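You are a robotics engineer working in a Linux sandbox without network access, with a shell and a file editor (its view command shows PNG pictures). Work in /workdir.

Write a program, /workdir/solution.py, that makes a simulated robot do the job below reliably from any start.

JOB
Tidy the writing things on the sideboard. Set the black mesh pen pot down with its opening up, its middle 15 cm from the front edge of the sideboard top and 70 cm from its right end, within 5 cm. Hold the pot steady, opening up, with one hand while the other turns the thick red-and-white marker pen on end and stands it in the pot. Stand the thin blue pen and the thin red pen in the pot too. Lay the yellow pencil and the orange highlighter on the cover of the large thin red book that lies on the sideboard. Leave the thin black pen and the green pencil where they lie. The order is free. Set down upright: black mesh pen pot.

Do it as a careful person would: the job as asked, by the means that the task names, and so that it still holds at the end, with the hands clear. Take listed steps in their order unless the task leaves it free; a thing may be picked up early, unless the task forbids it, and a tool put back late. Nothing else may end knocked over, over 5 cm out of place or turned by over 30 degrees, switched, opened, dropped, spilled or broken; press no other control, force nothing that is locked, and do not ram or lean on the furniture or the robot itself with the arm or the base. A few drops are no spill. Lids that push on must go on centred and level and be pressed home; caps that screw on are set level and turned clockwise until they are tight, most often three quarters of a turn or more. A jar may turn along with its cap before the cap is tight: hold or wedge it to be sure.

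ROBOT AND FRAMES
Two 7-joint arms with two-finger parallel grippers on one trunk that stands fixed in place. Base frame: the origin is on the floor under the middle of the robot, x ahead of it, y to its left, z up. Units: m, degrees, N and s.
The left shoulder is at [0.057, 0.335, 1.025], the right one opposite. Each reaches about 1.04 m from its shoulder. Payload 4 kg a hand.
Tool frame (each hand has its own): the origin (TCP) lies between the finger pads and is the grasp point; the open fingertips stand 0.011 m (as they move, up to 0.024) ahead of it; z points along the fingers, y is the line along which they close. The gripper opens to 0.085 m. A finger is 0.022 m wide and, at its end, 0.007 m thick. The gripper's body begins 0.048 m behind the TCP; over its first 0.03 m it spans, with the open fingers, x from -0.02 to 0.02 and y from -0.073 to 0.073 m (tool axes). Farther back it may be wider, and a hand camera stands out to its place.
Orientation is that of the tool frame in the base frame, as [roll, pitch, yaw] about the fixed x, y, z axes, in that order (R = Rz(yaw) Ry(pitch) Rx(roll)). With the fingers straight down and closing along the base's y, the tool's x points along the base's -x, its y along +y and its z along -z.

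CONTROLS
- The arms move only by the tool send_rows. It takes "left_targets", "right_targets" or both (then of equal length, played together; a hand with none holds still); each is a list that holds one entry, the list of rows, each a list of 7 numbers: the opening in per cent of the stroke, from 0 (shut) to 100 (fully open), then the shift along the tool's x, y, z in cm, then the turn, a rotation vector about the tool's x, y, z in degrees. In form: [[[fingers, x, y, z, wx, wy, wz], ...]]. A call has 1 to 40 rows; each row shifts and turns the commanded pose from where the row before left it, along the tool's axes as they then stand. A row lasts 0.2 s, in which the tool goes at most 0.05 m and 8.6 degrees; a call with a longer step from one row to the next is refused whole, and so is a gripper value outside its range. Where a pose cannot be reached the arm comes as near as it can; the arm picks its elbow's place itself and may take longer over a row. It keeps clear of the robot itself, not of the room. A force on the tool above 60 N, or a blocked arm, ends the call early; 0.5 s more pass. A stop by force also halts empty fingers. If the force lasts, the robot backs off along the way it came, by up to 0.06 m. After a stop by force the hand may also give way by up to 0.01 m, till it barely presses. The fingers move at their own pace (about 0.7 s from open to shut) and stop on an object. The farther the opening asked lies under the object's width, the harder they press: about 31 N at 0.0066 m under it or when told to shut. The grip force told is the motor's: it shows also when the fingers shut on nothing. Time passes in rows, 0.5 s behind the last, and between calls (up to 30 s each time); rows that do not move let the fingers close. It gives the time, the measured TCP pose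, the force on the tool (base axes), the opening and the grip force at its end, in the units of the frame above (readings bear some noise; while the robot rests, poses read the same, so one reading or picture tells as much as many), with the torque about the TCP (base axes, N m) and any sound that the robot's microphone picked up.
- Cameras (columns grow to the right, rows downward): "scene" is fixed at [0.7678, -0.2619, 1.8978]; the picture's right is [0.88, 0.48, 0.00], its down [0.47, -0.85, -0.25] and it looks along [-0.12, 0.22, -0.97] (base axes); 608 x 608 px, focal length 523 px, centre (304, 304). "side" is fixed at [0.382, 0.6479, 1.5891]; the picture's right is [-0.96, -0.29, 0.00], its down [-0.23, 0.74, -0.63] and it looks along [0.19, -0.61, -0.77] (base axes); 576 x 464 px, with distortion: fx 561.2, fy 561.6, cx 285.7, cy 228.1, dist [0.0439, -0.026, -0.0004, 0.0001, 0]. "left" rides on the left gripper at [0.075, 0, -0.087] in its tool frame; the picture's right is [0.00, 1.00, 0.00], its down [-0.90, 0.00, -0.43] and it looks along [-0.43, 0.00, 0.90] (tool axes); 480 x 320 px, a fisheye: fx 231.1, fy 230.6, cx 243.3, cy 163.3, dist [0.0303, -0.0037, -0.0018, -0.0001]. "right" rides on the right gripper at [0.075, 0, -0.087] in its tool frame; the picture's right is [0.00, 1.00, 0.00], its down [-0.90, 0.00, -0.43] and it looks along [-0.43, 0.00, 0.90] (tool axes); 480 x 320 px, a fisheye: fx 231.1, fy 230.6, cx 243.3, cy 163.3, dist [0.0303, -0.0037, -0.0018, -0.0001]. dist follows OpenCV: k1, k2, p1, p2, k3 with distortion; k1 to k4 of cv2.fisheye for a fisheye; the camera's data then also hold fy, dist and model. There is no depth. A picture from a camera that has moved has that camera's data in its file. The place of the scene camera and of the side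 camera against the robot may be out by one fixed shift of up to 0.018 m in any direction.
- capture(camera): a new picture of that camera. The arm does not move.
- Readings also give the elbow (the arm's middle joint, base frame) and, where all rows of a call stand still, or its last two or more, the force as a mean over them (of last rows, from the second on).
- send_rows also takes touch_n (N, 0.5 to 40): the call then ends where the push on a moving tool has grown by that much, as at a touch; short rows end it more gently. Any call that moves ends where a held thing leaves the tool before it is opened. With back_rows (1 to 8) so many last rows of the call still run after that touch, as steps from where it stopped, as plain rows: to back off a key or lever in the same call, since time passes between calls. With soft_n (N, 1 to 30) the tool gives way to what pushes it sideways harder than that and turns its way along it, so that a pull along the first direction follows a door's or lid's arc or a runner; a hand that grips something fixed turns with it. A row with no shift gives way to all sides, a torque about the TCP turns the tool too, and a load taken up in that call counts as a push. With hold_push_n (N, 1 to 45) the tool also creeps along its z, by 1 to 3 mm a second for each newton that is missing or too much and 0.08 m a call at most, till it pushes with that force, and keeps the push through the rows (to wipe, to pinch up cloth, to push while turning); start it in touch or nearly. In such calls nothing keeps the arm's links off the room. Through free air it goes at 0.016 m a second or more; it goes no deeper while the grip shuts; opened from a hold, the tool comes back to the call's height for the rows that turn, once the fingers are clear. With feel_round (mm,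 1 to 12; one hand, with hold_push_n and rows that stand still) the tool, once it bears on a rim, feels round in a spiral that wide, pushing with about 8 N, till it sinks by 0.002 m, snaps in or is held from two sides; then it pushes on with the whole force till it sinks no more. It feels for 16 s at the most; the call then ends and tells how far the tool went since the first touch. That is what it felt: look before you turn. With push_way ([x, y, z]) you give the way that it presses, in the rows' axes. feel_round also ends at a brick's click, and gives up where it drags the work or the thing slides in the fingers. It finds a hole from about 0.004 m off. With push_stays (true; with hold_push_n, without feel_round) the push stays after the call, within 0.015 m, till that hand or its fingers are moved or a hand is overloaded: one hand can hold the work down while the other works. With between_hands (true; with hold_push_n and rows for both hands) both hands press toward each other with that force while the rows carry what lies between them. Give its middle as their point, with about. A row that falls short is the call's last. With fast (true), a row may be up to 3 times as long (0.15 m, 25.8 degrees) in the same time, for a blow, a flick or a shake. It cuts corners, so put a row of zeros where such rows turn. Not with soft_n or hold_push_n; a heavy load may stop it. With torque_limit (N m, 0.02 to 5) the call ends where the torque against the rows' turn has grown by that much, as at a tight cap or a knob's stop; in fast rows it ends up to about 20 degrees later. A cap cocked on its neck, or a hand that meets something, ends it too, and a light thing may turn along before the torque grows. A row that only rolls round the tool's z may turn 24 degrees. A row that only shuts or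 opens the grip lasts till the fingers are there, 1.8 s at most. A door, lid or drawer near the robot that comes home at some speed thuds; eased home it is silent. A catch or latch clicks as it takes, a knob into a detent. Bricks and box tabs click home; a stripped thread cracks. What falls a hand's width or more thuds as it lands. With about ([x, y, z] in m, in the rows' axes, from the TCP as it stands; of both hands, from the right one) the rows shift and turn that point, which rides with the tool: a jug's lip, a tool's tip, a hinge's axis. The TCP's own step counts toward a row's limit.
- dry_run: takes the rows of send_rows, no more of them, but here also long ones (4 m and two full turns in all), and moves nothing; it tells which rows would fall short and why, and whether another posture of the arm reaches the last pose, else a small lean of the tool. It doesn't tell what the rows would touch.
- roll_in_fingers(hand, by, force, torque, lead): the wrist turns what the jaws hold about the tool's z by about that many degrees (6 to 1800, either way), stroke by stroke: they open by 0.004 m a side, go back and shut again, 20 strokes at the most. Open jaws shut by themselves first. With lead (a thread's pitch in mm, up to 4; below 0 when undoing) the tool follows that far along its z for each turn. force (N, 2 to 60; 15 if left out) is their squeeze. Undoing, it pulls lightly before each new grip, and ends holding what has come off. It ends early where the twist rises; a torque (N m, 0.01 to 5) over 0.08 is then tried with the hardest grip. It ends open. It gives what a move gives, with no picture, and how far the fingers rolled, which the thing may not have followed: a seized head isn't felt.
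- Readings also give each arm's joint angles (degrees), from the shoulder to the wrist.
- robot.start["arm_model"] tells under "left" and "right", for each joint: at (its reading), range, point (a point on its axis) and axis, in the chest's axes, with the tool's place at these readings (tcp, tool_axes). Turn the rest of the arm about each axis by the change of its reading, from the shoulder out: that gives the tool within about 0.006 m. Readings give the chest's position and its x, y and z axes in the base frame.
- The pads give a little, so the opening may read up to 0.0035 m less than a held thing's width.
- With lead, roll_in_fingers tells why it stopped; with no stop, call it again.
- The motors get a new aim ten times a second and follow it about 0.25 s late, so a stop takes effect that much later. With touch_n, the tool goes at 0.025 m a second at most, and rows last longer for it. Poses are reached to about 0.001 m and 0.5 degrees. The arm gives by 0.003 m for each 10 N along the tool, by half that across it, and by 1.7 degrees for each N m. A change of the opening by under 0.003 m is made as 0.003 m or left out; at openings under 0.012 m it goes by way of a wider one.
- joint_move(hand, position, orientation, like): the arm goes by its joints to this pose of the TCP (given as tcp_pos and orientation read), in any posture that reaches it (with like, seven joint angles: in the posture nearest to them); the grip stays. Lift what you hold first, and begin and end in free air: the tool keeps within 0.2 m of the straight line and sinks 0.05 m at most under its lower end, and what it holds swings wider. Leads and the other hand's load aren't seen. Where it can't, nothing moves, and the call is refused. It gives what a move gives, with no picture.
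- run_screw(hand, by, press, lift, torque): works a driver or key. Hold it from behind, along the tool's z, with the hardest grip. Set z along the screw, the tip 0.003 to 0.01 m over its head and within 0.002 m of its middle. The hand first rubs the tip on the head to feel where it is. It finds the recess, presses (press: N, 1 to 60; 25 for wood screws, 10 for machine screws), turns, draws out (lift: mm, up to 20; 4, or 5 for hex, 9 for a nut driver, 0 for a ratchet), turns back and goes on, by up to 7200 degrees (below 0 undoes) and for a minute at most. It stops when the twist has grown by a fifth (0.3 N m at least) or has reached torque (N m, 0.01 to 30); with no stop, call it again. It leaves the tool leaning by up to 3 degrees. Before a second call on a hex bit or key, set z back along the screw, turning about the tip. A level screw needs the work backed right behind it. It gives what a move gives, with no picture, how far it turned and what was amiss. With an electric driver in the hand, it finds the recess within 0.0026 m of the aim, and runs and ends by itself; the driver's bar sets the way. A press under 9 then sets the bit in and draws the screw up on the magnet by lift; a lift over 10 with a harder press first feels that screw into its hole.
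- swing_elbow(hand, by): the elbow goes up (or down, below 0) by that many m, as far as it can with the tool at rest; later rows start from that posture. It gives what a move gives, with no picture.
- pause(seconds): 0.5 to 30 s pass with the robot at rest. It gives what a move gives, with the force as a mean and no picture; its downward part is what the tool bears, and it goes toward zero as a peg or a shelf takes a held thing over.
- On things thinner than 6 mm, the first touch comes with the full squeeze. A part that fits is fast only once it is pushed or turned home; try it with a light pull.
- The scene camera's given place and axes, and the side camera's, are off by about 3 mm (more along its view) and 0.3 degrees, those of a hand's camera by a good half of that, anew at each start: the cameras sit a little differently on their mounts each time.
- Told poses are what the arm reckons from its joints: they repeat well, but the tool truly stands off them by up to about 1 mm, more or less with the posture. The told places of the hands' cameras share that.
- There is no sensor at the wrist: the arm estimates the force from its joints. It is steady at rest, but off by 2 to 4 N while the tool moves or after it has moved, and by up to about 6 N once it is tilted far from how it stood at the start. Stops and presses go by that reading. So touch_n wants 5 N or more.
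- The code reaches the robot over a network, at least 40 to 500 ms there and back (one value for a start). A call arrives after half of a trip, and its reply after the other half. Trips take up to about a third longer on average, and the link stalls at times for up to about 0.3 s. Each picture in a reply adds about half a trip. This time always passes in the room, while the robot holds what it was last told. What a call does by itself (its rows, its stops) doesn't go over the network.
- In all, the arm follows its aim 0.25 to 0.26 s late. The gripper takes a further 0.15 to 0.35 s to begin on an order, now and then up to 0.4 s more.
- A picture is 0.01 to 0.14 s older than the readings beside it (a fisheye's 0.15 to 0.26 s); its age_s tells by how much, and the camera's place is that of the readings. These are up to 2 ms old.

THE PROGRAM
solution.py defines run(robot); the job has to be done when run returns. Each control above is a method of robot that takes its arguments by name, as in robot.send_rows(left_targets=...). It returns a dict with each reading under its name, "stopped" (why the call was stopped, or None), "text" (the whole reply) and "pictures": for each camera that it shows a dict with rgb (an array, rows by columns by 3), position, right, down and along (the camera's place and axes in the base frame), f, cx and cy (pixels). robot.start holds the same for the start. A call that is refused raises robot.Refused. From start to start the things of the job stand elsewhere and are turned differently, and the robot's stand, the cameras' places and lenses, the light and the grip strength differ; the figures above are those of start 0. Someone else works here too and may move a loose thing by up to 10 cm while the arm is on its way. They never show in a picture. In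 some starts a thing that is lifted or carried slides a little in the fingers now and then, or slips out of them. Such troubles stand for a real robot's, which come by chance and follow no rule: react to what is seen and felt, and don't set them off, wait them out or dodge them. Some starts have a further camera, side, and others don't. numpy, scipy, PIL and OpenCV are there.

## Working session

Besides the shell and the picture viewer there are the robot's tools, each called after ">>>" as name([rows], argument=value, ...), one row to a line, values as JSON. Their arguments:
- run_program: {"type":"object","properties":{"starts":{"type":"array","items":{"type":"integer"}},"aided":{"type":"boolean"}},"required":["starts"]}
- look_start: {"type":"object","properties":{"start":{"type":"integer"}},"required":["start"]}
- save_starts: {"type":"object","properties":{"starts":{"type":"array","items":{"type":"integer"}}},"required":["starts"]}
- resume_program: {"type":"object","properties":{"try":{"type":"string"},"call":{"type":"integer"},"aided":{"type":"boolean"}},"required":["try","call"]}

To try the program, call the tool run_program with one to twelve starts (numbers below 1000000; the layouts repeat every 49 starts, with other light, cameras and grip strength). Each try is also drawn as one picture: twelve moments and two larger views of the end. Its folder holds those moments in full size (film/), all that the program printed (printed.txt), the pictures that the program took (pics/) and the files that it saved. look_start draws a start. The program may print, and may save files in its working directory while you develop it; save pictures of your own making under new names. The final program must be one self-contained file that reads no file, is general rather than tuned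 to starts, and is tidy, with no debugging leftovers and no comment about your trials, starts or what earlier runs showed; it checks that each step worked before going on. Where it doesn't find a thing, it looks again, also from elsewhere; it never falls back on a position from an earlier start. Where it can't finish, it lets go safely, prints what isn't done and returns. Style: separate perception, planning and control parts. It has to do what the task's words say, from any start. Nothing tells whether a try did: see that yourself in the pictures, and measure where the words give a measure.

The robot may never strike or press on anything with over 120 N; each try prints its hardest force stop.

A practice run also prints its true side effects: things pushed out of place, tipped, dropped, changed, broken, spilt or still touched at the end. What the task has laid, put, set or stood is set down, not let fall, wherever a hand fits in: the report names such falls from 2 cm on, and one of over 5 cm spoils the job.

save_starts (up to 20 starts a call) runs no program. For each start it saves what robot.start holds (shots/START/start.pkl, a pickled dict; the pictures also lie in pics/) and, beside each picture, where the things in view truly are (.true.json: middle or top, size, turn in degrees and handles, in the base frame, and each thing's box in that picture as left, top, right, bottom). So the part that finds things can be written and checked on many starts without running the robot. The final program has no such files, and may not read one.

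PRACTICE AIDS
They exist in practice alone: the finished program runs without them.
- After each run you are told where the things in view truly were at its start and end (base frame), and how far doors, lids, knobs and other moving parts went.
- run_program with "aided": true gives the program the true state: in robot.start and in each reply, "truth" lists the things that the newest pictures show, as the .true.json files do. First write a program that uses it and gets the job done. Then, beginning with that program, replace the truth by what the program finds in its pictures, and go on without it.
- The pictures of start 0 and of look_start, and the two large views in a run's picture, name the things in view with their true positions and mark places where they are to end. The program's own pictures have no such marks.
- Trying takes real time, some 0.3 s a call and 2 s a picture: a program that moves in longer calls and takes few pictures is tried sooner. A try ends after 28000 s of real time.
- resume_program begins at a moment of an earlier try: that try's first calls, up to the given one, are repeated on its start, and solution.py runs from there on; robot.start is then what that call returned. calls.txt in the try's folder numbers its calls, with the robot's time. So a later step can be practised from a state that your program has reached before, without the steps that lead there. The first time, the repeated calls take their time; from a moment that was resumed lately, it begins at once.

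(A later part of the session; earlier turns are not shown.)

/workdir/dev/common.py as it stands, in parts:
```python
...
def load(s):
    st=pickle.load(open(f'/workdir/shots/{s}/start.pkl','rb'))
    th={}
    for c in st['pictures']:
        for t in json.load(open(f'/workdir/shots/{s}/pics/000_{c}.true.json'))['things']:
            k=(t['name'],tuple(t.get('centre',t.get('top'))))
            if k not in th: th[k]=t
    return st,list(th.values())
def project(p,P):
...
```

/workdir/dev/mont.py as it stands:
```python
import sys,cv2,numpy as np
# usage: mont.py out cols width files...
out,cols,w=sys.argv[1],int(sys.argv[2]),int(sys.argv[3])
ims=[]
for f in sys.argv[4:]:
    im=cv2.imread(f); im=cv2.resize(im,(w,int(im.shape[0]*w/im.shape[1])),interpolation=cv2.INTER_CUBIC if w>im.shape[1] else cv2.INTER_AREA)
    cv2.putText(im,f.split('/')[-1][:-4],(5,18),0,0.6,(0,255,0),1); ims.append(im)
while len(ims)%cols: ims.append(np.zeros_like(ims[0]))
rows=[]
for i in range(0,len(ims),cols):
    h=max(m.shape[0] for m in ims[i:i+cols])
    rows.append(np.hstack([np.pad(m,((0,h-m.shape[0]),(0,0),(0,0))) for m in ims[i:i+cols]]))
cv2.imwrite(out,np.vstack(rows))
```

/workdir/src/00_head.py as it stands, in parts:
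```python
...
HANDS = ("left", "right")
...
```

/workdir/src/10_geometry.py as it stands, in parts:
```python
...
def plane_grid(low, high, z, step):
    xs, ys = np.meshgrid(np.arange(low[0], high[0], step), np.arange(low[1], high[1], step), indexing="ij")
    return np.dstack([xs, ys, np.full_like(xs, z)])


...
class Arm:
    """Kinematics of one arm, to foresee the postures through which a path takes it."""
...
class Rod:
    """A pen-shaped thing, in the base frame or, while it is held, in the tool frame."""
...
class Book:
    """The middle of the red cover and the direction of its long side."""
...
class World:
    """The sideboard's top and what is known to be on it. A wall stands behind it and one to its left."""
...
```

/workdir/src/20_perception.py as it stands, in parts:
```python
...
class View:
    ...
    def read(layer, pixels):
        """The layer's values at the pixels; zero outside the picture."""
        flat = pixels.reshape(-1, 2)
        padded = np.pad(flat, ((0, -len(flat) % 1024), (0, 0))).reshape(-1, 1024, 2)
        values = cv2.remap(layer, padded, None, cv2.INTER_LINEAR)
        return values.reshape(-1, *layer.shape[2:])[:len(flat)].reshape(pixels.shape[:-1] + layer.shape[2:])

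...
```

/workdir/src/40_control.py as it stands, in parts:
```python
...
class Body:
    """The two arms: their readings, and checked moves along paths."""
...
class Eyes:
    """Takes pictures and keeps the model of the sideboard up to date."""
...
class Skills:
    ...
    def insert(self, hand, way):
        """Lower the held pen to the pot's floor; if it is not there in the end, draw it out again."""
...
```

```bash
cd /workdir; wc -l src/*; cut -c1-190 runs/007_start0/log.txt | head -150
```

```text
   66 src/00_head.py
  349 src/10_geometry.py
  391 src/20_perception.py
  368 src/30_planning.py
  617 src/40_control.py
 1791 total
[  0    0.0] > survey 
[  1    0.0] l joint_move  [0.34 0.35 1.1 ] w 0.0853 F [1.1, 0.3, -0.6] q [-13  -4  -8 100  -1  84   6] 
[  2    7.9] l 1  [0.34 0.35 1.1 ] w 0.04 F [1.3, 0.4, -0.7] q [-13  -4  -8 100  -1  84   6] 
[  3    9.9] r joint_move  [ 0.34  -0.35   1.101] w 0.0853 F [-1.3, 2.2, -0.1] q [ -9  -4  -4 101   0  84   4] 
[  4   17.9] r 1  [ 0.34  -0.35   1.101] w 0.04 F [-1.3, 2.3, -0.2] q [ -9  -4  -4 101   0  84   4] 
[  5   19.6] l 8  [0.55  0.351 1.12 ] w 0.04 F [0.3, -0.1, -1.1] q [-6 10 -3 85  0 65  3] 
[  6   22.1] capture left
[  7   22.1] l 8  [0.34  0.351 1.099] w 0.04 F [2.6, -1.1, -1.7] q [ -7  -5  -3 101   0  83   5] 
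[  8   25.3] r 8  [ 0.55  -0.35   1.119] w 0.04 F [0.7, 1.1, -0.2] q [-7 10 -4 85 -1 65  3] 
[  9   27.8] capture right
[ 10   27.8] r 8  [ 0.339 -0.349  1.099] w 0.04 F [-1.8, -0.5, 0.4] q [ -8  -4  -4 101   0  83   4] 
[ 10   31.0]     find_edge [-1. -0. -0.] [0.476 0.176 0.8  ]
[ 10   31.0]     find_edge [-1. -0. -0.] [ 0.478 -0.175  0.8  ]
[ 10   31.0]     find_book [ 0.679 -0.352  0.822] b94 err[-1 -2  5] Tyaw-63 Ttilt90
[ 10   31.0]     find_pot q0.54 [0.719 0.183 0.8  ] err[-1 -9  0] Tyaw-90 Ttilt0
[ 10   31.0]     find_lying marker q0.95 seen1.0 marker [ 0.599 -0.04   0.808] b-143 d0 err[ 4 -2 -1] Tyaw-142 Ttilt0
[ 10   31.0]     find_lying blue pen q0.27 seen0.4 blue pen [0.481 0.363 0.805] b157 d0 err[-89   1   0] Tyaw0 Ttilt0
[ 10   31.0]     find_lying red pen q0.50 seen1.0 red pen [0.586 0.266 0.805] b-92 d0 err[ 3 -4  0] Tyaw-93 Ttilt0
[ 10   31.0]     find_lying black pen q0.72 seen1.0 black pen [ 0.699 -0.899  0.805] b-76 d0 err[  116 -1169     0] Tyaw-93 Ttilt0
[ 10   31.0]     find_lying yellow pencil q0.88 seen1.0 yellow pencil [ 0.498 -0.144  0.804] b-80 d0 err[ 2 -6  0] Tyaw-79 Ttilt0
[ 10   31.0]     find_lying green pencil q0.00 
[ 10   31.0]     find_lying highlighter q0.82 seen1.0 highlighter [ 0.805 -0.003  0.808] b-88 d0 err[-2 -3  0] Tyaw-88 Ttilt0
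[ 10   31.0]     find_pot q0.79 [0.72  0.191 0.8  ] err[ 0 -1  0] Tyaw-90 Ttilt0
[ 10   31.0]     find_lying marker q0.93 seen1.0 marker [ 0.595 -0.043  0.808] b-143 d0 err[ 0 -5 -1] Tyaw-142 Ttilt0
[ 10   31.0]     find_lying blue pen q0.77 seen1.0 blue pen [0.57  0.362 0.805] b0 d0 err[0 0 0] Tyaw0 Ttilt0
[ 10   31.0]     find_lying red pen q0.79 seen1.0 red pen [0.585 0.267 0.805] b-93 d0 err[ 2 -3  0] Tyaw-93 Ttilt0
[ 10   31.0]     find_lying black pen q0.00 
[ 10   31.0]     find_lying yellow pencil q0.28 seen1.0 yellow pencil [ 0.498 -0.149  0.804] b101 d0 err[  2 -11   0] Tyaw-79 Ttilt0
[ 10   31.0]     find_lying green pencil q0.73 seen1.0 green pencil [0.83  0.364 0.804] b90 d0 err[334 502   0] Tyaw-79 Ttilt0
[ 10   31.0]     find_lying highlighter q0.67 seen1.0 highlighter [ 0.808 -0.005  0.808] b-88 d0 err[ 1 -5  0] Tyaw-88 Ttilt0
[ 10   31.0]     find_edge [-0. -1. -0.] [ 0.617 -0.632  0.8  ]
[ 10   31.0]     find_edge [0. 1. 0.] [0.617 0.366 0.8  ]
[ 11   31.0] capture scene
[ 11   31.0]     find_lying marker q0.95 seen1.0 marker [ 0.601 -0.037  0.808] b-142 d0 err[ 6  1 -1] Tyaw-142 Ttilt0
[ 11   31.0]     find_lying red pen q0.65 seen1.0 red pen [0.59  0.272 0.805] b-92 d0 err[7 2 0] Tyaw-93 Ttilt0
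[ 11   31.0]     find_lying black pen q0.00 
[ 11   31.0]     find_lying yellow pencil q0.78 seen1.0 yellow pencil [ 0.5   -0.146  0.804] b-80 d0 err[ 4 -8  0] Tyaw-79 Ttilt0
[ 11   31.0]     find_lying highlighter q0.89 seen1.0 highlighter [ 0.813 -0.     0.808] b-89 d0 err[6 0 0] Tyaw-88 Ttilt0
[ 11   31.0]     find_lying blue pen q0.66 seen1.0 blue pen [0.575 0.365 0.805] b-1 d0 err[5 3 0] Tyaw0 Ttilt0
[ 11   31.0]     find_lying green pencil q0.75 seen1.0 green pencil [0.837 0.368 0.804] b90 d0 err[341 506   0] Tyaw-79 Ttilt0
[ 11   31.0]     camera_shift [-0.006  0.001 -0.01 ]
[ 11   31.0]     find_edge [1. 0. 0.] [ 0.897 -0.133  0.8  ]
[ 12   31.0] capture scene
[ 12   31.0]     find_pot q0.75 [0.72 0.19 0.8 ] err[ 0 -2  0] Tyaw-90 Ttilt0
[ 12   31.0]     find_lying marker q0.95 seen1.0 marker [ 0.596 -0.039  0.808] b-142 d0 err[ 1 -1 -1] Tyaw-142 Ttilt0
[ 12   31.0]     find_lying blue pen q0.65 seen1.0 blue pen [0.571 0.36  0.805] b-1 d0 err[ 1 -2  0] Tyaw0 Ttilt0
[ 12   31.0]     find_lying red pen q0.64 seen1.0 red pen [0.585 0.269 0.805] b-93 d0 err[ 2 -1  0] Tyaw-93 Ttilt0
[ 12   31.0]     find_lying black pen q0.00 
[ 12   31.0]     find_lying yellow pencil q0.78 seen1.0 yellow pencil [ 0.497 -0.145  0.804] b-79 d0 err[ 1 -7  0] Tyaw-79 Ttilt0
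[ 12   31.0]     find_lying green pencil q0.75 seen1.0 green pencil [0.83  0.364 0.804] b90 d0 err[334 502   0] Tyaw-79 Ttilt0
[ 12   31.0]     find_lying highlighter q0.88 seen1.0 highlighter [ 0.807 -0.002  0.808] b-89 d0 err[ 0 -2  0] Tyaw-88 Ttilt0
[ 12   31.0] > lay_on_book yellow pencil 4.2 
[ 13   31.0] > pick right yellow pencil 
[ 14   31.0] r 20  [ 0.496 -0.128  0.909] w 0.024 F [0.8, 1.2, 0.0] q [  26   33   -7   89   14   63 -118] 
[ 15   42.6] capture right
[ 15   42.6]     find_pot q0.03 [0.736 0.191 0.8  ] err[16 -1  0] Tyaw-90 Ttilt0
[ 15   42.6]     find_lying marker q0.96 seen1.0 marker [ 0.603 -0.032  0.808] b-143 d0 err[ 8  6 -1] Tyaw-142 Ttilt0
[ 15   42.6]     find_lying yellow pencil q0.98 seen1.0 yellow pencil [ 0.498 -0.142  0.804] b100 d0 err[ 2 -4  0] Tyaw-79 Ttilt0
[ 17   42.6] r 3  [ 0.495 -0.126  0.91 ] w 0.024 F [-1.0, 2.1, 0.4] q [  26   33   -7   89   14   63 -118] 
[ 18   46.0] r 3 9 [ 0.495 -0.133  0.86 ] w 0.0235 F [0.2, -0.4, 1.3] q [  26   36   -6   93   14   55 -119] 
[ 19   49.0] capture right
[ 19   49.0]     find_pot q0.00 [0.712 0.183 0.8  ] err[-8 -9  0] Tyaw-90 Ttilt0
[ 19   49.0]     find_lying marker q0.54 seen0.6 marker [ 0.609 -0.033  0.808] b-139 d0 err[14  5 -1] Tyaw-142 Ttilt0
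[ 19   49.0]     find_lying yellow pencil q0.99 seen1.0 yellow pencil [ 0.497 -0.14   0.804] b100 d0 err[ 1 -2  0] Tyaw-79 Ttilt0
[ 19   49.0] > grasp right cost 0.0 open 0.024 held [ 0.    -0.     0.022] [-0.988  0.    -0.156] roll 0
[ 20   49.0] r 2 9 [ 0.497 -0.136  0.837] w 0.0235 F [-1.7, -0.2, 1.9] q [  25   39   -7   94   17   52 -121] 
[ 21   51.7] r 7 5 [ 0.497 -0.139  0.825] w 0.0235 F [-0.2, 1.3, 2.0] q [  25   40   -6   95   16   50 -120] stopped in row 7 (right hand): the force on the tool changed by as much as was as
[ 21   54.0]     feel short -0.1
[ 22   54.0] r 1  [ 0.497 -0.139  0.825] w 0.0235 F [0.1, 1.6, 1.5] q [  25   40   -6   95   16   50 -120] 
[ 23   55.1] r 1  [ 0.497 -0.138  0.826] w 0.0067 F [-1.8, 0.9, 1.0] q [  25   40   -6   95   16   50 -120] 
[ 24   57.2] r 4  [ 0.496 -0.132  0.865] w 0.0067 F [-2.0, 0.0, -0.8] q [  25   36   -7   92   15   56 -119] 
[ 24   58.9] > lay right 
[ 26   58.9] r 13  [ 0.648 -0.351  0.866] w 0.0067 F [0.3, 1.7, -0.8] q [  0  46  -5  72  15  62 -90] 
[ 27   62.9] capture right
[ 27   62.9]     find_pot q0.00 [0.712 0.183 0.8  ] err[-8 -9  0] Tyaw-90 Ttilt0
[ 27   62.9]     find_held q0.71 moved 0 yellow pencil [ 0.649 -0.355  0.845] b100 d-0 err[ 1 -4  0] Tyaw-80 Ttilt16 prior err[ 1 -4  0] Tyaw-80 Ttilt16
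[ 29   62.9] r 3  [ 0.647 -0.35   0.867] w 0.0067 F [-0.7, 2.2, -0.3] q [  0  46  -6  72  14  62 -90] 
[ 30   65.7] r 11 5 [ 0.648 -0.35   0.848] w 0.0067 F [0.0, 0.6, 2.0] q [  0  47  -5  73  15  60 -90] stopped in row 9 (right hand): the force on the tool changed by as much as was asked; th
[ 30   68.3]     feel short 0.4
[ 31   68.3] r 1  [ 0.648 -0.35   0.848] w 0.0219 F [0.3, 0.5, 1.5] q [  0  47  -5  73  15  60 -90] 
[ 32   69.8] r 8  [ 0.646 -0.337  0.932] w 0.0219 F [0.9, 0.8, -0.4] q [  1  42  -5  67  13  71 -89] 
[ 33   72.3] capture right
[ 33   72.3]     find_pot q0.00 [0.712 0.183 0.8  ] err[-8 -9  0] Tyaw-90 Ttilt0
[ 33   72.3]     find_lying yellow pencil q0.96 seen1.0 yellow pencil [ 0.649 -0.353  0.826] b-80 d0 err[ 1 -3  0] Tyaw-80 Ttilt18
[ 34   72.3] r 18  [ 0.34  -0.349  1.099] w 0.0219 F [-0.5, 1.5, 1.8] q [-23  -4 -17 100  -1  84   6] 
[ 35   77.8] r 1  [ 0.34  -0.349  1.099] w 0.04 F [-0.5, 1.4, 1.8] q [-23  -4 -17 100  -1  84   6] 
[ 36   79.3] capture scene
[ 36   79.3]     find_pot q0.77 [0.72 0.19 0.8 ] err[ 0 -2  0] Tyaw-90 Ttilt0
[ 36   79.3]     find_lying marker q0.95 seen1.0 marker [ 0.596 -0.039  0.808] b-142 d0 err[ 1 -1 -1] Tyaw-142 Ttilt0
[ 36   79.3]     find_lying blue pen q0.66 seen1.0 blue pen [0.571 0.36  0.805] b-1 d0 err[ 1 -2  0] Tyaw0 Ttilt0
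[ 36   79.3]     find_lying red pen q0.62 seen1.0 red pen [0.585 0.268 0.805] b-93 d0 err[ 2 -2  0] Tyaw-93 Ttilt0
[ 36   79.3]     find_lying black pen q0.00 
[ 36   79.3]     find_lying yellow pencil q0.73 seen1.0 yellow pencil [ 0.647 -0.357  0.826] b100 d0 err[-1 -7  0] Tyaw-80 Ttilt18
[ 36   79.3]     find_lying green pencil q0.75 seen1.0 green pencil [0.83  0.364 0.804] b-90 d0 err[182 714 -22] Tyaw-80 Ttilt18
[ 36   79.3]     find_lying highlighter q0.88 seen1.0 highlighter [ 0.807 -0.002  0.808] b-89 d0 err[ 0 -2  0] Tyaw-88 Ttilt0
[ 36   79.3] > lay_on_book highlighter 4.2 
[ 37   79.3] > pick right highlighter 
[ 38   79.3] r 22  [ 0.792 -0.054  0.906] w 0.0327 F [0.4, 2.0, 0.9] q [  9  68 -10  24 -16  75 -95] 
[ 39   87.3] capture right
[ 39   87.3]     find_pot q0.11 [0.878 0.164 0.8  ] err[158 -28   0] Tyaw-90 Ttilt0
[ 39   87.3]     find_lying marker q0.73 seen0.7 marker [ 0.596 -0.036  0.808] b-139 d0 err[ 1  2 -1] Tyaw-142 Ttilt0
[ 39   87.3]     find_lying highlighter q0.88 seen1.0 highlighter [0.808 0.011 0.808] b-90 d0 err[ 1 11  0] Tyaw-88 Ttilt0
[ 39   87.3]     find_lying yellow pencil q0.00 
[ 41   87.3] r 3  [ 0.791 -0.039  0.903] w 0.0327 F [-0.6, 2.6, 0.7] q [ 10  67  -9  26 -16  72 -97] 
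[ 42   90.7] r 3 9 [ 0.799 -0.016  0.859] w 0.0327 F [0.0, 1.3, 0.1] q [ 13  72  -9  23 -16  70 -98] 
[ 43   93.9] capture right
[ 43   93.9]     find_pot q0.04 [0.731 0.2   0.8  ] err[11  8  0] Tyaw-90 Ttilt0
[ 43   93.9]     find_lying marker q0.45 seen0.3 marker [ 0.585 -0.017  0.808] b-164 d0 err[-10  21  -1] Tyaw-142 Ttilt0
[ 43   93.9]     find_lying highlighter q0.88 seen1.0 highlighter [0.807 0.013 0.808] b-90 d0 err[ 0 13  0] Tyaw-88 Ttilt0
[ 43   93.9]     find_lying yellow pencil q0.00 
[ 44   93.9] r 3  [ 0.791 -0.039  0.905] w 0.0327 F [-0.3, -0.4, 0.5] q [ 10  67  -9  26 -17  72 -97] 
[ 46   96.5] r 3  [ 0.791 -0.036  0.904] w 0.0327 F [-1.8, 2.2, 0.9] q [ 11  67  -9  26 -16  72 -97] 
[ 47   99.0] capture right
[ 47   99.0]     find_pot q0.08 [0.722 0.186 0.8  ] err[ 2 -6  0] Tyaw-90 Ttilt0
[ 47   99.0]     find_lying marker q0.63 seen0.6 marker [ 0.594 -0.035  0.808] b-142 d0 err[-1  3 -1] Tyaw-142 Ttilt0
[ 47   99.0]     find_lying highlighter q0.90 seen1.0 highlighter [0.807 0.01  0.808] b-89 d0 err[ 0 10  0] Tyaw-88 Ttilt0
[ 47   99.0]     find_lying yellow pencil q0.00 
[ 49   99.0] r 3  [ 0.79  -0.039  0.904] w 0.0327 F [-1.4, 2.9, -1.1] q [ 10  67  -9  26 -17  72 -97] 
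[ 50  102.4] r 3 9 [ 0.799 -0.017  0.861] w 0.0327 F [-0.9, 2.7, 1.9] q [ 12  72  -9  23 -17  70 -97] 
[ 51  105.3] capture right
[ 51  105.3]     find_pot q0.04 [0.732 0.202 0.8  ] err[12 10  0] Tyaw-90 Ttilt0
[ 51  105.3]     find_lying marker q0.46 seen0.3 marker [ 0.587 -0.024  0.808] b-156 d0 err[-8 14 -1] Tyaw-142 Ttilt0
[ 51  105.3]     find_lying highlighter q0.88 seen1.0 highlighter [0.806 0.012 0.808] b-89 d0 err[-1 12  0] Tyaw-88 Ttilt0
[ 51  105.3]     find_lying yellow pencil q0.00 
[ 52  105.3] r 3  [ 0.79  -0.04   0.903] w 0.0327 F [-0.2, 3.8, -0.1] q [ 10  68  -9  25 -17  74 -97] 
[ 54  107.8] r 3  [ 0.791 -0.037  0.903] w 0.0327 F [0.3, 2.4, 0.6] q [ 11  68  -9  25 -17  73 -97] 
[ 55  110.3] capture right
[ 55  110.3]     find_pot q0.08 [0.723 0.185 0.8  ] err[ 3 -7  0] Tyaw-90 Ttilt0
[ 55  110.3]     find_lying marker q0.64 seen0.6 marker [ 0.593 -0.032  0.808] b-148 d0 err[-2  6 -1] Tyaw-142 Ttilt0
[ 55  110.3]     find_lying highlighter q0.91 seen1.0 highlighter [0.807 0.01  0.808] b-89 d0 err[ 0 10  0] Tyaw-88 Ttilt0
[ 55  110.3]     find_lying yellow pencil q0.00 
[ 57  110.3] r 3  [ 0.791 -0.055  0.904] w 0.0327 F [-0.4, 1.4, 0.4] q [  9  66  -9  28 -17  72 -95] 
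[ 58  113.6] r 3 9 [ 0.799 -0.032  0.859] w 0.0327 F [-1.0, 2.4, -2.3] q [ 11  71  -9  25 -17  70 -95] 
[ 59  116.6] capture right
[ 59  116.6]     find_pot q0.07 [0.73  0.208 0.8  ] err[10 16  0] Tyaw-90 Ttilt0
[ 59  116.6]     find_lying marker q0.52 seen0.4 marker [ 0.589 -0.03   0.808] b-145 d0 err[-6  8 -1] Tyaw-142 Ttilt0
[ 59  116.6]     find_lying highlighter q0.84 seen1.0 highlighter [0.807 0.014 0.808] b-89 d0 err[ 0 14  0] Tyaw-88 Ttilt0
[ 59  116.6]     find_lying yellow pencil q0.00 
[ 60  116.6] r 3  [ 0.791 -0.054  0.904] w 0.0327 F [-0.9, 0.6, 1.2] q [  9  67  -9  26 -17  74 -95] 
[ 62  119.2] r 3  [ 0.792 -0.051  0.904] w 0.0327 F [0.4, 1.2, 0.2] q [ 10  67  -9  26 -17  73 -96] 
[ 63  121.7] capture right
[ 63  121.7]     find_pot q0.07 [0.723 0.184 0.8  ] err[ 3 -8  0] Tyaw-90 Ttilt0
[ 63  121.7]     find_lying marker q0.67 seen0.7 marker [ 0.597 -0.036  0.808] b-138 d0 err[ 2  2 -1] Tyaw-142 Ttilt0
[ 63  121.7]     find_lying highlighter q0.88 seen1.0 highlighter [0.808 0.01  0.808] b-89 d0 err[ 1 10  0] Tyaw-88 Ttilt0
[ 63  121.7]     find_lying yellow pencil q0.00 
[ 65  121.7] r 3  [ 0.792 -0.054  0.904] w 0.0327 F [0.5, 1.4, -0.8] q [  9  67  -9  27 -17  72 -95] 
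[ 66  125.1] r 3 9 [ 0.8   -0.032  0.859] w 0.0327 F [0.2, 2.7, -0.6] q [ 11  72  -9  23 -17  71 -95] 
[ 67  128.0] capture right
[ 67  128.0]     find_pot q0.06 [0.73  0.207 0.8  ] err[10 15  0] Tyaw-90 Ttilt0
[ 67  128.0]     find_lying marker q0.52 seen0.4 marker [ 0.589 -0.031  0.808] b-145 d0 err[-6  7 -1] Tyaw-142 Ttilt0
```

```bash
cd /workdir; grep -v "find_pot q0.[01]\|q0.00" runs/007_start0/log.txt | cut -c1-170 | awk -F'[][ ]+' '$2>=150 && $2<=260' | grep -v "find_lying \(blue\|red\|green\|yellow\|black\)" | head -170
```

```text
[150  294.1] r 6  [ 0.589 -0.11   0.843] w 0.0167 F [-1.5, 1.8, 0.7] q [ 18  54 -13  62  12  75   4] 
[151  296.6] capture right
[151  296.6]     find_held q0.73 moved 4 marker [ 0.591 -0.109  0.827] b-145 d-1 err[ 2 -1  1] Tyaw-146 Ttilt2 prior err[-2 -4  1] Tyaw-146 Ttilt2
[153  296.6] r 3  [ 0.587 -0.113  0.844] w 0.0167 F [-1.5, 0.0, -0.6] q [ 18  54 -13  62  12  76   4] 
[154  299.4] r 11 5 [ 0.586 -0.112  0.826] w 0.0167 F [-1.6, -0.4, 1.4] q [ 18  55 -13  63  12  73   4] stopped in row 8 (right hand): the force on the tool changed by as
[154  302.0]     feel short 1.2
[155  302.0] r 1  [ 0.585 -0.112  0.826] w 0.0313 F [-1.2, -0.3, 0.4] q [ 18  55 -13  62  12  74   4] 
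[156  303.5] r 8  [ 0.597 -0.104  0.909] w 0.0313 F [-0.6, 0.4, -1.0] q [ 19  52 -13  52  11  87   5] 
[157  306.0] capture right
[157  306.0]     find_lying highlighter q0.26 seen1.0 highlighter [ 0.708 -0.358  0.831] b-87 d0 err[  0 -17   1] Tyaw-89 Ttilt0
[157  306.0]     find_lying marker q0.96 seen1.0 marker [ 0.583 -0.114  0.808] b-148 d0 err[-2 -3 -1] Tyaw-146 Ttilt0
[158  306.0] r 16  [ 0.34  -0.351  1.1  ] w 0.0313 F [-0.3, -0.7, 0.5] q [ -7  -4  -2 101   0  83   5] 
[159  311.2] r 1  [ 0.34  -0.351  1.1  ] w 0.0405 F [-0.6, -0.4, 0.8] q [ -7  -4  -2 101   0  83   5] 
[160  312.7] capture scene
[160  312.7]     find_pot q0.77 [0.72 0.19 0.8 ] err[ 0 -2  0] Tyaw-90 Ttilt0
[160  312.7]     find_lying marker q0.96 seen1.0 marker [ 0.586 -0.113  0.808] b-146 d0 err[ 1 -2 -1] Tyaw-146 Ttilt0
[160  312.7]     find_lying highlighter q0.84 seen1.0 highlighter [ 0.707 -0.344  0.831] b-90 d0 err[-1 -3  1] Tyaw-89 Ttilt0
[160  312.7] > stand_marker marker 4.2 
[160  312.7] > stand_marker marker inf 
[160  312.7] > place_pot 
[161  312.7] > hold_pot left 
[162  312.7] l 21  [0.674 0.111 0.919] w 0.0853 F [1.0, 1.3, -0.5] q [  46   68    2   51   63   92 -122] 
[163  349.8] capture left
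[163  349.8]     find_pot q0.86 [0.72  0.192 0.8  ] err[0 0 0] Tyaw-90 Ttilt0
[165  349.8] l 3  [0.673 0.111 0.919] w 0.0853 F [0.1, 1.6, -0.9] q [  46   68    3   51   63   92 -122] 
[166  352.5] l 11 9 [0.718 0.189 0.871] w 0.0853 F [-1.2, -0.5, -1.6] q [  39   70    3   57   67   82 -127] 
[167  357.5] l 1  [0.718 0.188 0.871] w 0.0799 F [-1.3, -0.9, -1.5] q [  39   70    3   57   67   82 -127] 
[168  359.0] l 14  [0.624 0.065 0.884] w 0.0799 F [0.2, 2.3, -3.1] q [  51   72    1   50   62   96 -127] 
[169  362.7] l 8 5 [0.625 0.065 0.871] w 0.0799 F [0.1, 2.5, -0.5] q [  51   73    1   50   61   95 -128] stopped in row 7 (left hand): the force on the tool changed by a
[169  365.1]     feel short 0.3
[170  365.1] capture left
[170  365.1]     find_pot q0.70 [0.627 0.069 0.8  ] err[0 0 0] Tyaw-90 Ttilt0
[170  365.1] > release_pot 
[171  365.1] l 1  [0.625 0.065 0.871] w 0.0853 F [0.1, 2.6, -0.7] q [  51   73    1   50   61   95 -128] 
[172  367.4] l 11  [ 0.58  -0.012  0.919] w 0.0853 F [1.4, 1.7, -3.3] q [  58   75    2   35   59  107 -119] 
[173  370.5] capture left
[173  370.5]     find_pot q0.94 [0.628 0.069 0.8  ] err[1 1 0] Tyaw-90 Ttilt0
[174  370.5] l 10 9 [0.512 0.032 1.1  ] w 0.0853 F [0.9, 0.1, -2.8] q [  63   51    6   55   56  109 -115] 
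[175  380.3] l joint_move  [0.34 0.35 1.1 ] w 0.0853 F [-0.5, -0.7, 0.5] q [ -8  -4  -3 101   0  84   5] 
[176  387.4] l 1  [0.34 0.35 1.1 ] w 0.04 F [-0.5, -0.6, 0.5] q [ -8  -4  -3 101   0  84   5] 
[177  389.1] capture scene
[177  389.1]     find_pot q0.71 [0.627 0.067 0.8  ] err[ 0 -1  0] Tyaw-90 Ttilt0
[177  389.1]     find_lying marker q0.96 seen1.0 marker [ 0.586 -0.113  0.808] b-146 d0 err[ 1 -2 -1] Tyaw-146 Ttilt0
[177  389.1]     find_lying highlighter q0.84 seen1.0 highlighter [ 0.707 -0.345  0.831] b-90 d0 err[-1 -4  1] Tyaw-89 Ttilt0
[177  389.1] > stand_marker marker 4.2 
[178  389.1] > hold_pot left 
[179  389.1] l 19  [0.562 0.136 0.918] w 0.0848 F [0.2, 0.0, 0.6] q [  15   44   24  136 -130   80  167] 
[180  399.4] capture left
[180  399.4]     find_pot q0.94 [0.627 0.07  0.8  ] err[0 2 0] Tyaw-90 Ttilt0
[182  399.4] l 3  [0.561 0.135 0.918] w 0.0848 F [-0.1, 0.0, 0.9] q [  15   44   24  136 -130   80  167] 
[183  402.2] l 11 9 [0.624 0.072 0.87 ] w 0.0848 F [-0.7, 1.4, 1.1] q [  22   52   20  123 -141   74  163] 
[184  407.2] l 1  [0.624 0.072 0.871] w 0.0772 F [-0.7, -0.3, 0.4] q [  22   52   20  123 -141   75  163] 
[185  408.7] capture left
[185  408.7]     find_pot q0.66 [0.628 0.071 0.8  ] err[0 3 0] Tyaw-90 Ttilt0
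[185  408.7]     find_lying marker q0.94 seen1.0 marker [ 0.584 -0.113  0.808] b-147 d0 err[-1 -2 -1] Tyaw-146 Ttilt0
[186  408.7] > pick right marker 
[187  408.7] r 18  [ 0.64  -0.076  0.909] w 0.0332 F [-0.6, 0.4, 0.4] q [ 22  63 -11  29  11  99   6] 
[188  416.2] capture right
[188  416.2]     find_pot q0.48 [0.628 0.07  0.8  ] err[1 1 0] Tyaw-90 Ttilt0
[188  416.2]     find_lying marker q0.93 seen1.0 marker [ 0.581 -0.115  0.808] b-149 d0 err[-4 -4 -1] Tyaw-146 Ttilt0
[190  416.2] r 3  [ 0.639 -0.08   0.908] w 0.0332 F [-0.6, 0.9, -0.1] q [ 21  62 -11  31  10  98   4] 
[191  420.2] r 3 9 [ 0.63  -0.084  0.86 ] w 0.0332 F [-0.7, 0.6, 0.4] q [ 21  61 -11  41  11  88   3] 
[192  423.1] capture right
[192  423.1]     find_pot q0.37 [0.624 0.067 0.8  ] err[-3 -2  0] Tyaw-90 Ttilt0
[192  423.1]     find_lying highlighter q0.23 seen0.2 highlighter [ 0.744 -0.379  0.831] b128 d0 err[ 36 -38   1] Tyaw-89 Ttilt0
[192  423.1]     find_lying marker q0.96 seen0.9 marker [ 0.662 -0.141  0.808] b-140 d0 err[-3 -3 -1] Tyaw-138 Ttilt0
[193  423.1] r 3  [ 0.638 -0.08   0.908] w 0.0332 F [-1.3, 1.0, -1.1] q [ 21  62 -11  32  10  97   5] 
[195  425.7] r 39  [ 0.601 -0.194  0.905] w 0.0332 F [0.0, 2.2, 0.6] q [  19   32   15   95  -27   42 -128] 
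[196  436.1] capture right
[196  436.1]     find_pot q0.21 [0.621 0.068 0.8  ] err[-6 -1  0] Tyaw-90 Ttilt0
[196  436.1]     find_lying marker q0.92 seen1.0 marker [ 0.678 -0.131  0.808] b-139 d0 err[13  7 -1] Tyaw-138 Ttilt0
[198  436.1] r 3  [ 0.616 -0.185  0.905] w 0.0332 F [-3.2, 0.8, 1.2] q [  19   34   15   91  -27   44 -129] 
[199  440.3] r 3 9 [ 0.63  -0.175  0.86 ] w 0.0332 F [-1.6, 2.0, 0.5] q [  19   39   14   90  -29   40 -127] 
[200  443.2] capture right
[200  443.2]     find_lying marker q0.89 seen1.0 marker [ 0.68  -0.129  0.808] b-139 d0 err[15  9 -1] Tyaw-138 Ttilt0
[201  443.2] r 3  [ 0.616 -0.184  0.906] w 0.0332 F [-0.3, 2.2, -1.0] q [  20   34   16   92  -27   44 -128] 
[203  445.8] r 3  [ 0.618 -0.183  0.907] w 0.0332 F [-1.7, 3.4, 1.0] q [  19   34   14   91  -26   43 -130] 
[204  449.0] capture right
[204  449.0]     find_pot q0.26 [0.62  0.066 0.8  ] err[-8 -2  0] Tyaw-90 Ttilt0
[204  449.0]     find_lying marker q0.93 seen1.0 marker [ 0.676 -0.133  0.808] b-139 d0 err[11  5 -1] Tyaw-138 Ttilt0
[206  449.0] r 3  [ 0.616 -0.186  0.906] w 0.0332 F [0.5, 1.7, -1.6] q [  18   34   14   91  -26   44 -129] 
[207  453.3] r 3 9 [ 0.627 -0.177  0.858] w 0.0332 F [-0.3, 2.6, -1.3] q [  18   39   12   92  -29   38 -127] 
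[208  456.2] capture right
[208  456.2]     find_lying marker q0.89 seen1.0 marker [ 0.679 -0.129  0.808] b-138 d0 err[14  9 -1] Tyaw-138 Ttilt0
[209  456.2] r 3  [ 0.615 -0.185  0.907] w 0.0332 F [1.1, 1.3, 0.0] q [  19   33   15   92  -26   43 -129] 
[211  458.8] r 3  [ 0.619 -0.184  0.906] w 0.0332 F [-1.2, 0.7, -0.9] q [  19   34   14   90  -26   45 -129] 
[212  461.9] capture right
[212  461.9]     find_pot q0.26 [0.619 0.064 0.8  ] err[-8 -4  0] Tyaw-90 Ttilt0
[212  461.9]     find_lying marker q0.94 seen1.0 marker [ 0.677 -0.132  0.808] b-139 d0 err[12  6 -1] Tyaw-138 Ttilt0
[214  461.9] r 3  [ 0.617 -0.185  0.906] w 0.0332 F [-0.3, 0.0, -1.5] q [  19   33   14   92  -26   43 -129] 
[215  466.3] r 3 9 [ 0.627 -0.175  0.858] w 0.0332 F [-1.1, 1.6, -1.0] q [  18   39   13   92  -29   38 -127] 
[216  469.2] capture right
[216  469.2]     find_lying marker q0.89 seen1.0 marker [ 0.679 -0.131  0.808] b-138 d0 err[14  7 -1] Tyaw-138 Ttilt0
[216  469.2] > grasp right cost 0.0 open 0.033 held [-0.047  0.     0.033] [ 0.951 -0.    -0.309] roll 0
[217  469.2] r 2 9 [ 0.634 -0.169  0.837] w 0.0332 F [-1.4, 1.7, -0.1] q [  18   42   12   91  -30   37 -127] 
[218  472.1] r 7 5 [ 0.637 -0.167  0.826] w 0.0335 F [-2.1, 2.4, 0.6] q [  18   43   12   91  -31   35 -126] stopped in row 7 (right hand): the force on the tool changed 
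[218  474.6]     feel short -0.1
[219  474.6] r 1  [ 0.637 -0.167  0.826] w 0.0332 F [-2.1, 2.4, 0.2] q [  18   43   12   91  -31   35 -126] 
[220  475.6] r 1  [ 0.637 -0.168  0.826] w 0.02 F [-1.6, 1.6, 1.1] q [  18   43   12   91  -31   35 -126] 
[221  477.2] r 5  [ 0.626 -0.177  0.865] w 0.02 F [-1.5, 3.0, -1.7] q [  18   38   14   92  -29   39 -127] 
[221  479.1] > stand right 
[223  479.1] r 38  [ 0.573 -0.018  1.048] w 0.02 F [0.7, 2.8, -1.7] q [ 39  27  39 116  74 -63 -51] 
[224  489.0] capture right
[224  489.0]     find_held q0.87 moved 16 marker [ 0.579 -0.007  1.008] b60 d84 err[0 0 2] Tyaw60 Ttilt84 prior err[ -1  -2 -14] Tyaw60 Ttilt84
[225  489.0] capture scene
[225  489.0]     find_pot q0.57 [0.628 0.068 0.8  ] err[ 1 -1  0] Tyaw-90 Ttilt0
[225  489.0] < SETBACK stand the right hand has no way to go on
[225  489.0] < SETBACK stand_marker the right hand has no way to go on
[225  489.0] > put_down right 
[225  489.0] > lay right 
[227  489.0] r 20  [ 0.567 -0.079  0.845] w 0.02 F [-0.5, 0.2, 0.6] q [ 63  56  55  78 152 -62 -71] 
[228  496.6] capture right
[228  496.6]     find_pot q0.20 [0.631 0.045 0.8  ] err[  3 -23   0] Tyaw-90 Ttilt0
[228  496.6]     find_held q0.70 moved 0 marker [ 0.586 -0.112  0.828] b120 d0 err[-2  1  1] Tyaw120 Ttilt3 prior err[-2  1  1] Tyaw120 Ttilt3
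[230  496.6] r 3  [ 0.569 -0.079  0.844] w 0.02 F [-2.5, -1.0, -0.9] q [ 63  56  55  78 152 -62 -72] 
[231  499.2] r 11 5 [ 0.568 -0.079  0.826] w 0.02 F [-1.4, 0.2, 0.8] q [ 63  58  54  79 151 -61 -72] stopped in row 9 (right hand): the force on the tool changed by as mu
[231  501.9]     feel short 1.2
[232  501.9] r 1  [ 0.568 -0.079  0.826] w 0.0308 F [-2.1, -0.7, 0.3] q [ 62  58  54  79 150 -61 -71] 
[233  503.2] r 8  [ 0.555 -0.056  0.907] w 0.0308 F [-0.6, -1.4, -0.4] q [ 66  52  58  73 154 -71 -74] 
[234  505.7] capture right
[234  505.7]     find_pot q0.34 [0.63  0.066 0.8  ] err[ 2 -2  0] Tyaw-90 Ttilt0
[234  505.7]     find_lying marker q0.85 seen1.0 marker [ 0.595 -0.125  0.808] b118 d0 err[  5 -12  -1] Tyaw120 Ttilt0
[235  505.7] r 27  [ 0.34  -0.351  1.1  ] w 0.0308 F [-2.7, 1.2, 0.1] q [  80   27  122  102  157  -93 -136] 
[235  513.0] REFUSED joint_move it found no way there; nothing moved
[236  513.0] r 1  [ 0.341 -0.35   1.099] w 0.0308 F [-1.2, 0.7, 1.1] q [  80   27  121  102  157  -93 -136] 
[237  514.6] r 1  [ 0.341 -0.35   1.099] w 0.0397 F [0.2, 0.7, -0.7] q [  80   28  122  102  157  -93 -136] 
[237  516.1] > release_pot 
[238  516.1] l 1  [0.624 0.072 0.871] w 0.0853 F [-0.9, -0.1, 0.2] q [  22   52   20  123 -141   75  163] 
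[239  517.6] l 11  [0.561 0.136 0.919] w 0.0853 F [1.8, -0.9, -1.1] q [  16   44   25  136 -130   81  166] 
[240  520.7] capture left
[240  520.7]     find_pot q0.95 [0.627 0.069 0.8  ] err[0 0 0] Tyaw-90 Ttilt0
[241  520.7] l 10 9 [0.561 0.135 1.1  ] w 0.0853 F [0.7, 0.4, 0.3] q [  21   12   28  127 -108   53  134] 
[242  529.7] l joint_move  [0.34  0.35  1.101] w 0.0853 F [0.4, -1.9, -0.1] q [ -4  -4   1 101   0  84   5] 
[243  537.4] l 1  [0.34 0.35 1.1 ] w 0.0405 F [0.4, -1.7, -0.3] q [ -4  -4   1 101   0  84   4] 
[244  539.1] capture scene
[244  539.1]     find_pot q0.71 [0.627 0.067 0.8  ] err[ 0 -2  0] Tyaw-90 Ttilt0
[244  539.1]     find_lying marker q0.90 seen1.0 marker [ 0.588 -0.115  0.808] b120 d0 err[-2 -2 -1] Tyaw120 Ttilt0
[244  539.1]     find_lying highlighter q0.83 seen1.0 highlighter [ 0.707 -0.345  0.831] b-90 d0 err[-1 -4  1] Tyaw-89 Ttilt0
[244  539.1] > stand_marker marker 4.2 
[245  539.1] > hold_pot left 
[246  539.1] l 19  [0.561 0.136 0.917] w 0.0853 F [-0.6, 0.2, -0.3] q [  16   44   24  136 -130   80  167] 
[247  549.1] capture left
[247  549.1]     find_pot q0.92 [0.628 0.07  0.8  ] err[1 1 0] Tyaw-90 Ttilt0
[249  549.1] l 3  [0.561 0.135 0.918] w 0.0853 F [-1.3, 0.3, -0.5] q [  16   43   24  136 -130   80  166] 
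[250  551.9] l 11 9 [0.625 0.071 0.871] w 0.0853 F [0.4, -0.6, -0.2] q [  22   52   19  123 -141   74  163] 
[251  556.9] l 1  [0.625 0.071 0.872] w 0.0772 F [0.6, -0.3, 0.1] q [  22   52   19  123 -141   74  163] 
[252  558.4] capture left
[252  558.4]     find_pot q0.64 [0.629 0.07  0.8  ] err[2 2 0] Tyaw-90 Ttilt0
[252  558.4]     find_lying marker q0.81 seen1.0 marker [ 0.592 -0.123  0.808] b119 d0 err[  2 -10  -1] Tyaw120 Ttilt0
[253  558.4] > pick right marker 
[254  558.4] r 40  [ 0.568 -0.229  1.014] w 0.0327 F [-2.0, 0.0, 0.0] q [ 26  25  31  85 154 -67  64] 
[255  570.3] r 16  [ 0.631 -0.194  0.905] w 0.0327 F [-1.9, 0.2, 0.0] q [ 10  50  13  58 154 -82 124] 
[256  574.4] capture right
[256  574.4]     find_lying marker q0.90 seen1.0 marker [ 0.585 -0.107  0.808] b118 d0 err[-5  6 -1] Tyaw120 Ttilt0
[258  574.4] r 3  [ 0.624 -0.178  0.907] w 0.0327 F [-0.4, 3.0, 1.2] q [ 12  49  13  60 153 -81 122] 
[259  578.5] r 3 9 [ 0.616 -0.164  0.858] w 0.0327 F [-1.6, 2.2, 0.5] q [ 14  51  13  66 152 -74 124] 
[260  581.5] capture right
[260  581.5]     find_lying marker q0.87 seen1.0 marker [ 0.584 -0.107  0.808] b119 d0 err[-6  6 -1] Tyaw120 Ttilt0
[260  581.5] > grasp right cost 0.0 open 0.033 held [-0.047 -0.     0.033] [-0.951  0.     0.309] roll 0
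```

```bash
cd /workdir; ls runs/007_start0/pics | grep png | head -20 | tr '\n' ' '; python dev/mont.py dev/m0.png 3 560 runs/007_start0/pics/{006_left,009_right,015_right,027_right,039_right,043_right}.png
```

```text
000_left.png 000_right.png 000_scene.png 000_side.png 008_left.png 012_right.png 015_scene.png 016_scene.png 020_right.png 025_right.png 035_right.png 043_right.png 047_scene.png 051_right.png 056_right.png 061_right.png 066_right.png 070_right.png 075_right.png 080_right.png [ WARN:0@0.014] global loadsave.cpp:275 findDecoder imread_('runs/007_start0/pics/006_left.png'): can't open/read file: check file path/integrity
Traceback (most recent call last):
  File "/workdir/dev/mont.py", line 6, in <module>
    im=cv2.imread(f); im=cv2.resize(im,(w,int(im.shape[0]*w/im.shape[1])),interpolation=cv2.INTER_CUBIC if w>im.shape[1] else cv2.INTER_AREA)
                                              ^^^^^^^^
AttributeError: 'NoneType' object has no attribute 'shape'
```

View /workdir/dev/m0.png

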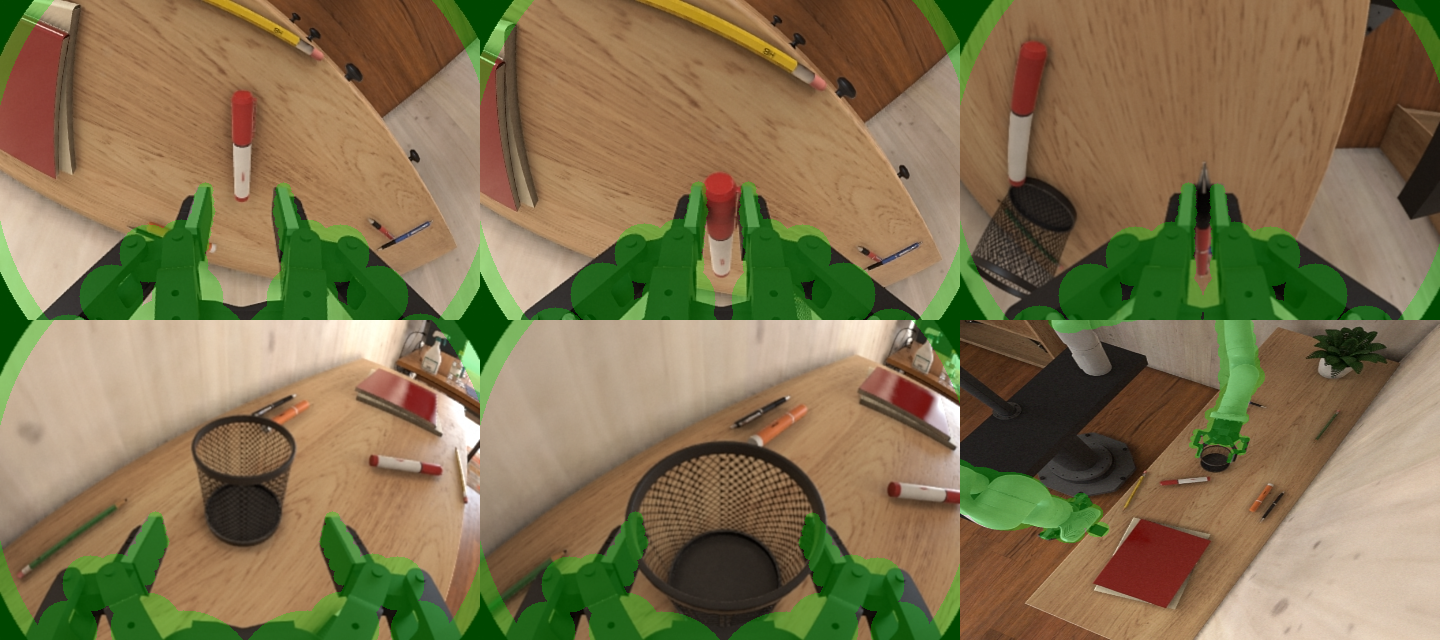

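```bash
cd /workdir; cat > dev/lib.py <<'E'
import sys,pickle,glob,os,time; sys.path.insert(0,'/workdir/dev')
from common import load
for _f in sorted(glob.glob('/workdir/src/[0-9]*.py')): exec(compile(open(_f).read(),_f,'exec'))
np.set_printoptions(precision=3,suppress=True,linewidth=200)
_st,_=load(0)
ARMS={h:Arm(_st['arm_model'][h],_st['chest position'],_st['chest axes']) for h in HANDS}
class Cap:
    def __init__(s,f):
        s.f=f; c=s.c=pickle.load(open(f,'rb')); s.cam=c['cam']; s.truth=c['truth']; s.stack=c['stack']; w=c['world']
        s.world=World(w['front'],w['back'],w['right'],w['left'],w['pot'],w['book'] and Book(*w['book']),{n:Rod(n,*r) for n,r in w['lying'].items()},{n:Rod(n,*r) for n,r in w['standing'].items()},w['plant'])
        s.held={h:Rod(*r) for h,r in c['held'].items()}
        class R: 
            start=dict(c['state'],arm_model=_st['arm_model']); Refused=Exception
            def capture(self,camera): return {'pictures':{camera:c['pic']}}
        s.body=Body(R()); s.eyes=Eyes(R(),s.body); s.eyes.world=s.world; s.eyes.scene_shift=c['shift']
    def view(s): return s.eyes.view(s.cam,s.held.get(s.cam))
    def true(s,name,near):
        n={'marker':'marker pen','pot':'pen pot','book':'paperback'}.get(name,name.split()[-1])
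        ts=[x for x in s.truth or [] if x['name']==n and 'centre' in x]
        return min(ts,key=lambda x:np.linalg.norm(np.array(x['centre'])-near)) if ts else None
def cap(run,n): return Cap(glob.glob(f'/workdir/runs/{run:03d}_*/cap_{n:03d}_*.pkl')[0])
def caps(run): return [Cap(f) for f in sorted(glob.glob(f'/workdir/runs/{run:03d}_*/cap_*.pkl'),key=lambda f:int(f.split('cap_')[1].split('_')[0]))]
def draw(im,v,pts,col=(0,255,0),k=1):
    for p in v.project(pts): cv2.circle(im,(int((p[0]+.5)*k),int((p[1]+.5)*k)),1,col,-1)
def montage(ims,cols,out='/workdir/dev/m0.png'):
    ims=list(ims); w=max(i.shape[1] for i in ims); h=max(i.shape[0] for i in ims)
    ims=[np.pad(i,((0,h-i.shape[0]),(0,w-i.shape[1]),(0,0))) for i in ims]
    while len(ims)%cols: ims.append(ims[0]*0)
    cv2.imwrite(out,np.vstack([np.hstack(ims[i:i+cols]) for i in range(0,len(ims),cols)]))
E
cat > dev/show.py <<'E'
# show.py run cols n...
exec(open('/workdir/dev/lib.py').read())
ims=[]
for n in sys.argv[3:]:
    r=int(sys.argv[1])
    if ':' in n: r,n=n.split(':')
    c=cap(int(r),int(n)); im=c.c['pic']['rgb'][...,::-1].copy()
    if c.cam=='scene':
        v=c.view(); g=plane_grid((c.world.front-.03,-0.55),(c.world.front+0.45,0.55),0.81,0.0016)[::-1,::-1]
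        im=v.read(im,v.project(g)); im=cv2.resize(im,(480,int(im.shape[0]*480/im.shape[1])),interpolation=cv2.INTER_AREA)
    cv2.putText(im,f'{r}:{n}',(5,18),0,0.6,(0,255,0),1); ims.append(im)
montage(ims,int(sys.argv[2]))
E
python dev/show.py 7 3 6 9 15 27 39 43 200 224 170; python -c "
exec(open('/workdir/dev/lib.py').read())
print(ARMS['left'].limits.T)"; grep -n "insert\|missed" runs/007_start0/log.txt | head -5
```

```text
[[-175. -126. -175.    2. -175. -117. -175.]
 [ 175.  126.  175.  145.  175.  117.  175.]]
649:[346  751.0] > insert right 
725:[386  863.9] < SETBACK grasp the fingers missed the marker
728:[388  867.5] < SETBACK pick the fingers missed the marker
729:[388  867.5] < SETBACK stand_marker the fingers missed the marker
805:[427  967.6] < SETBACK grasp the fingers missed the marker
```

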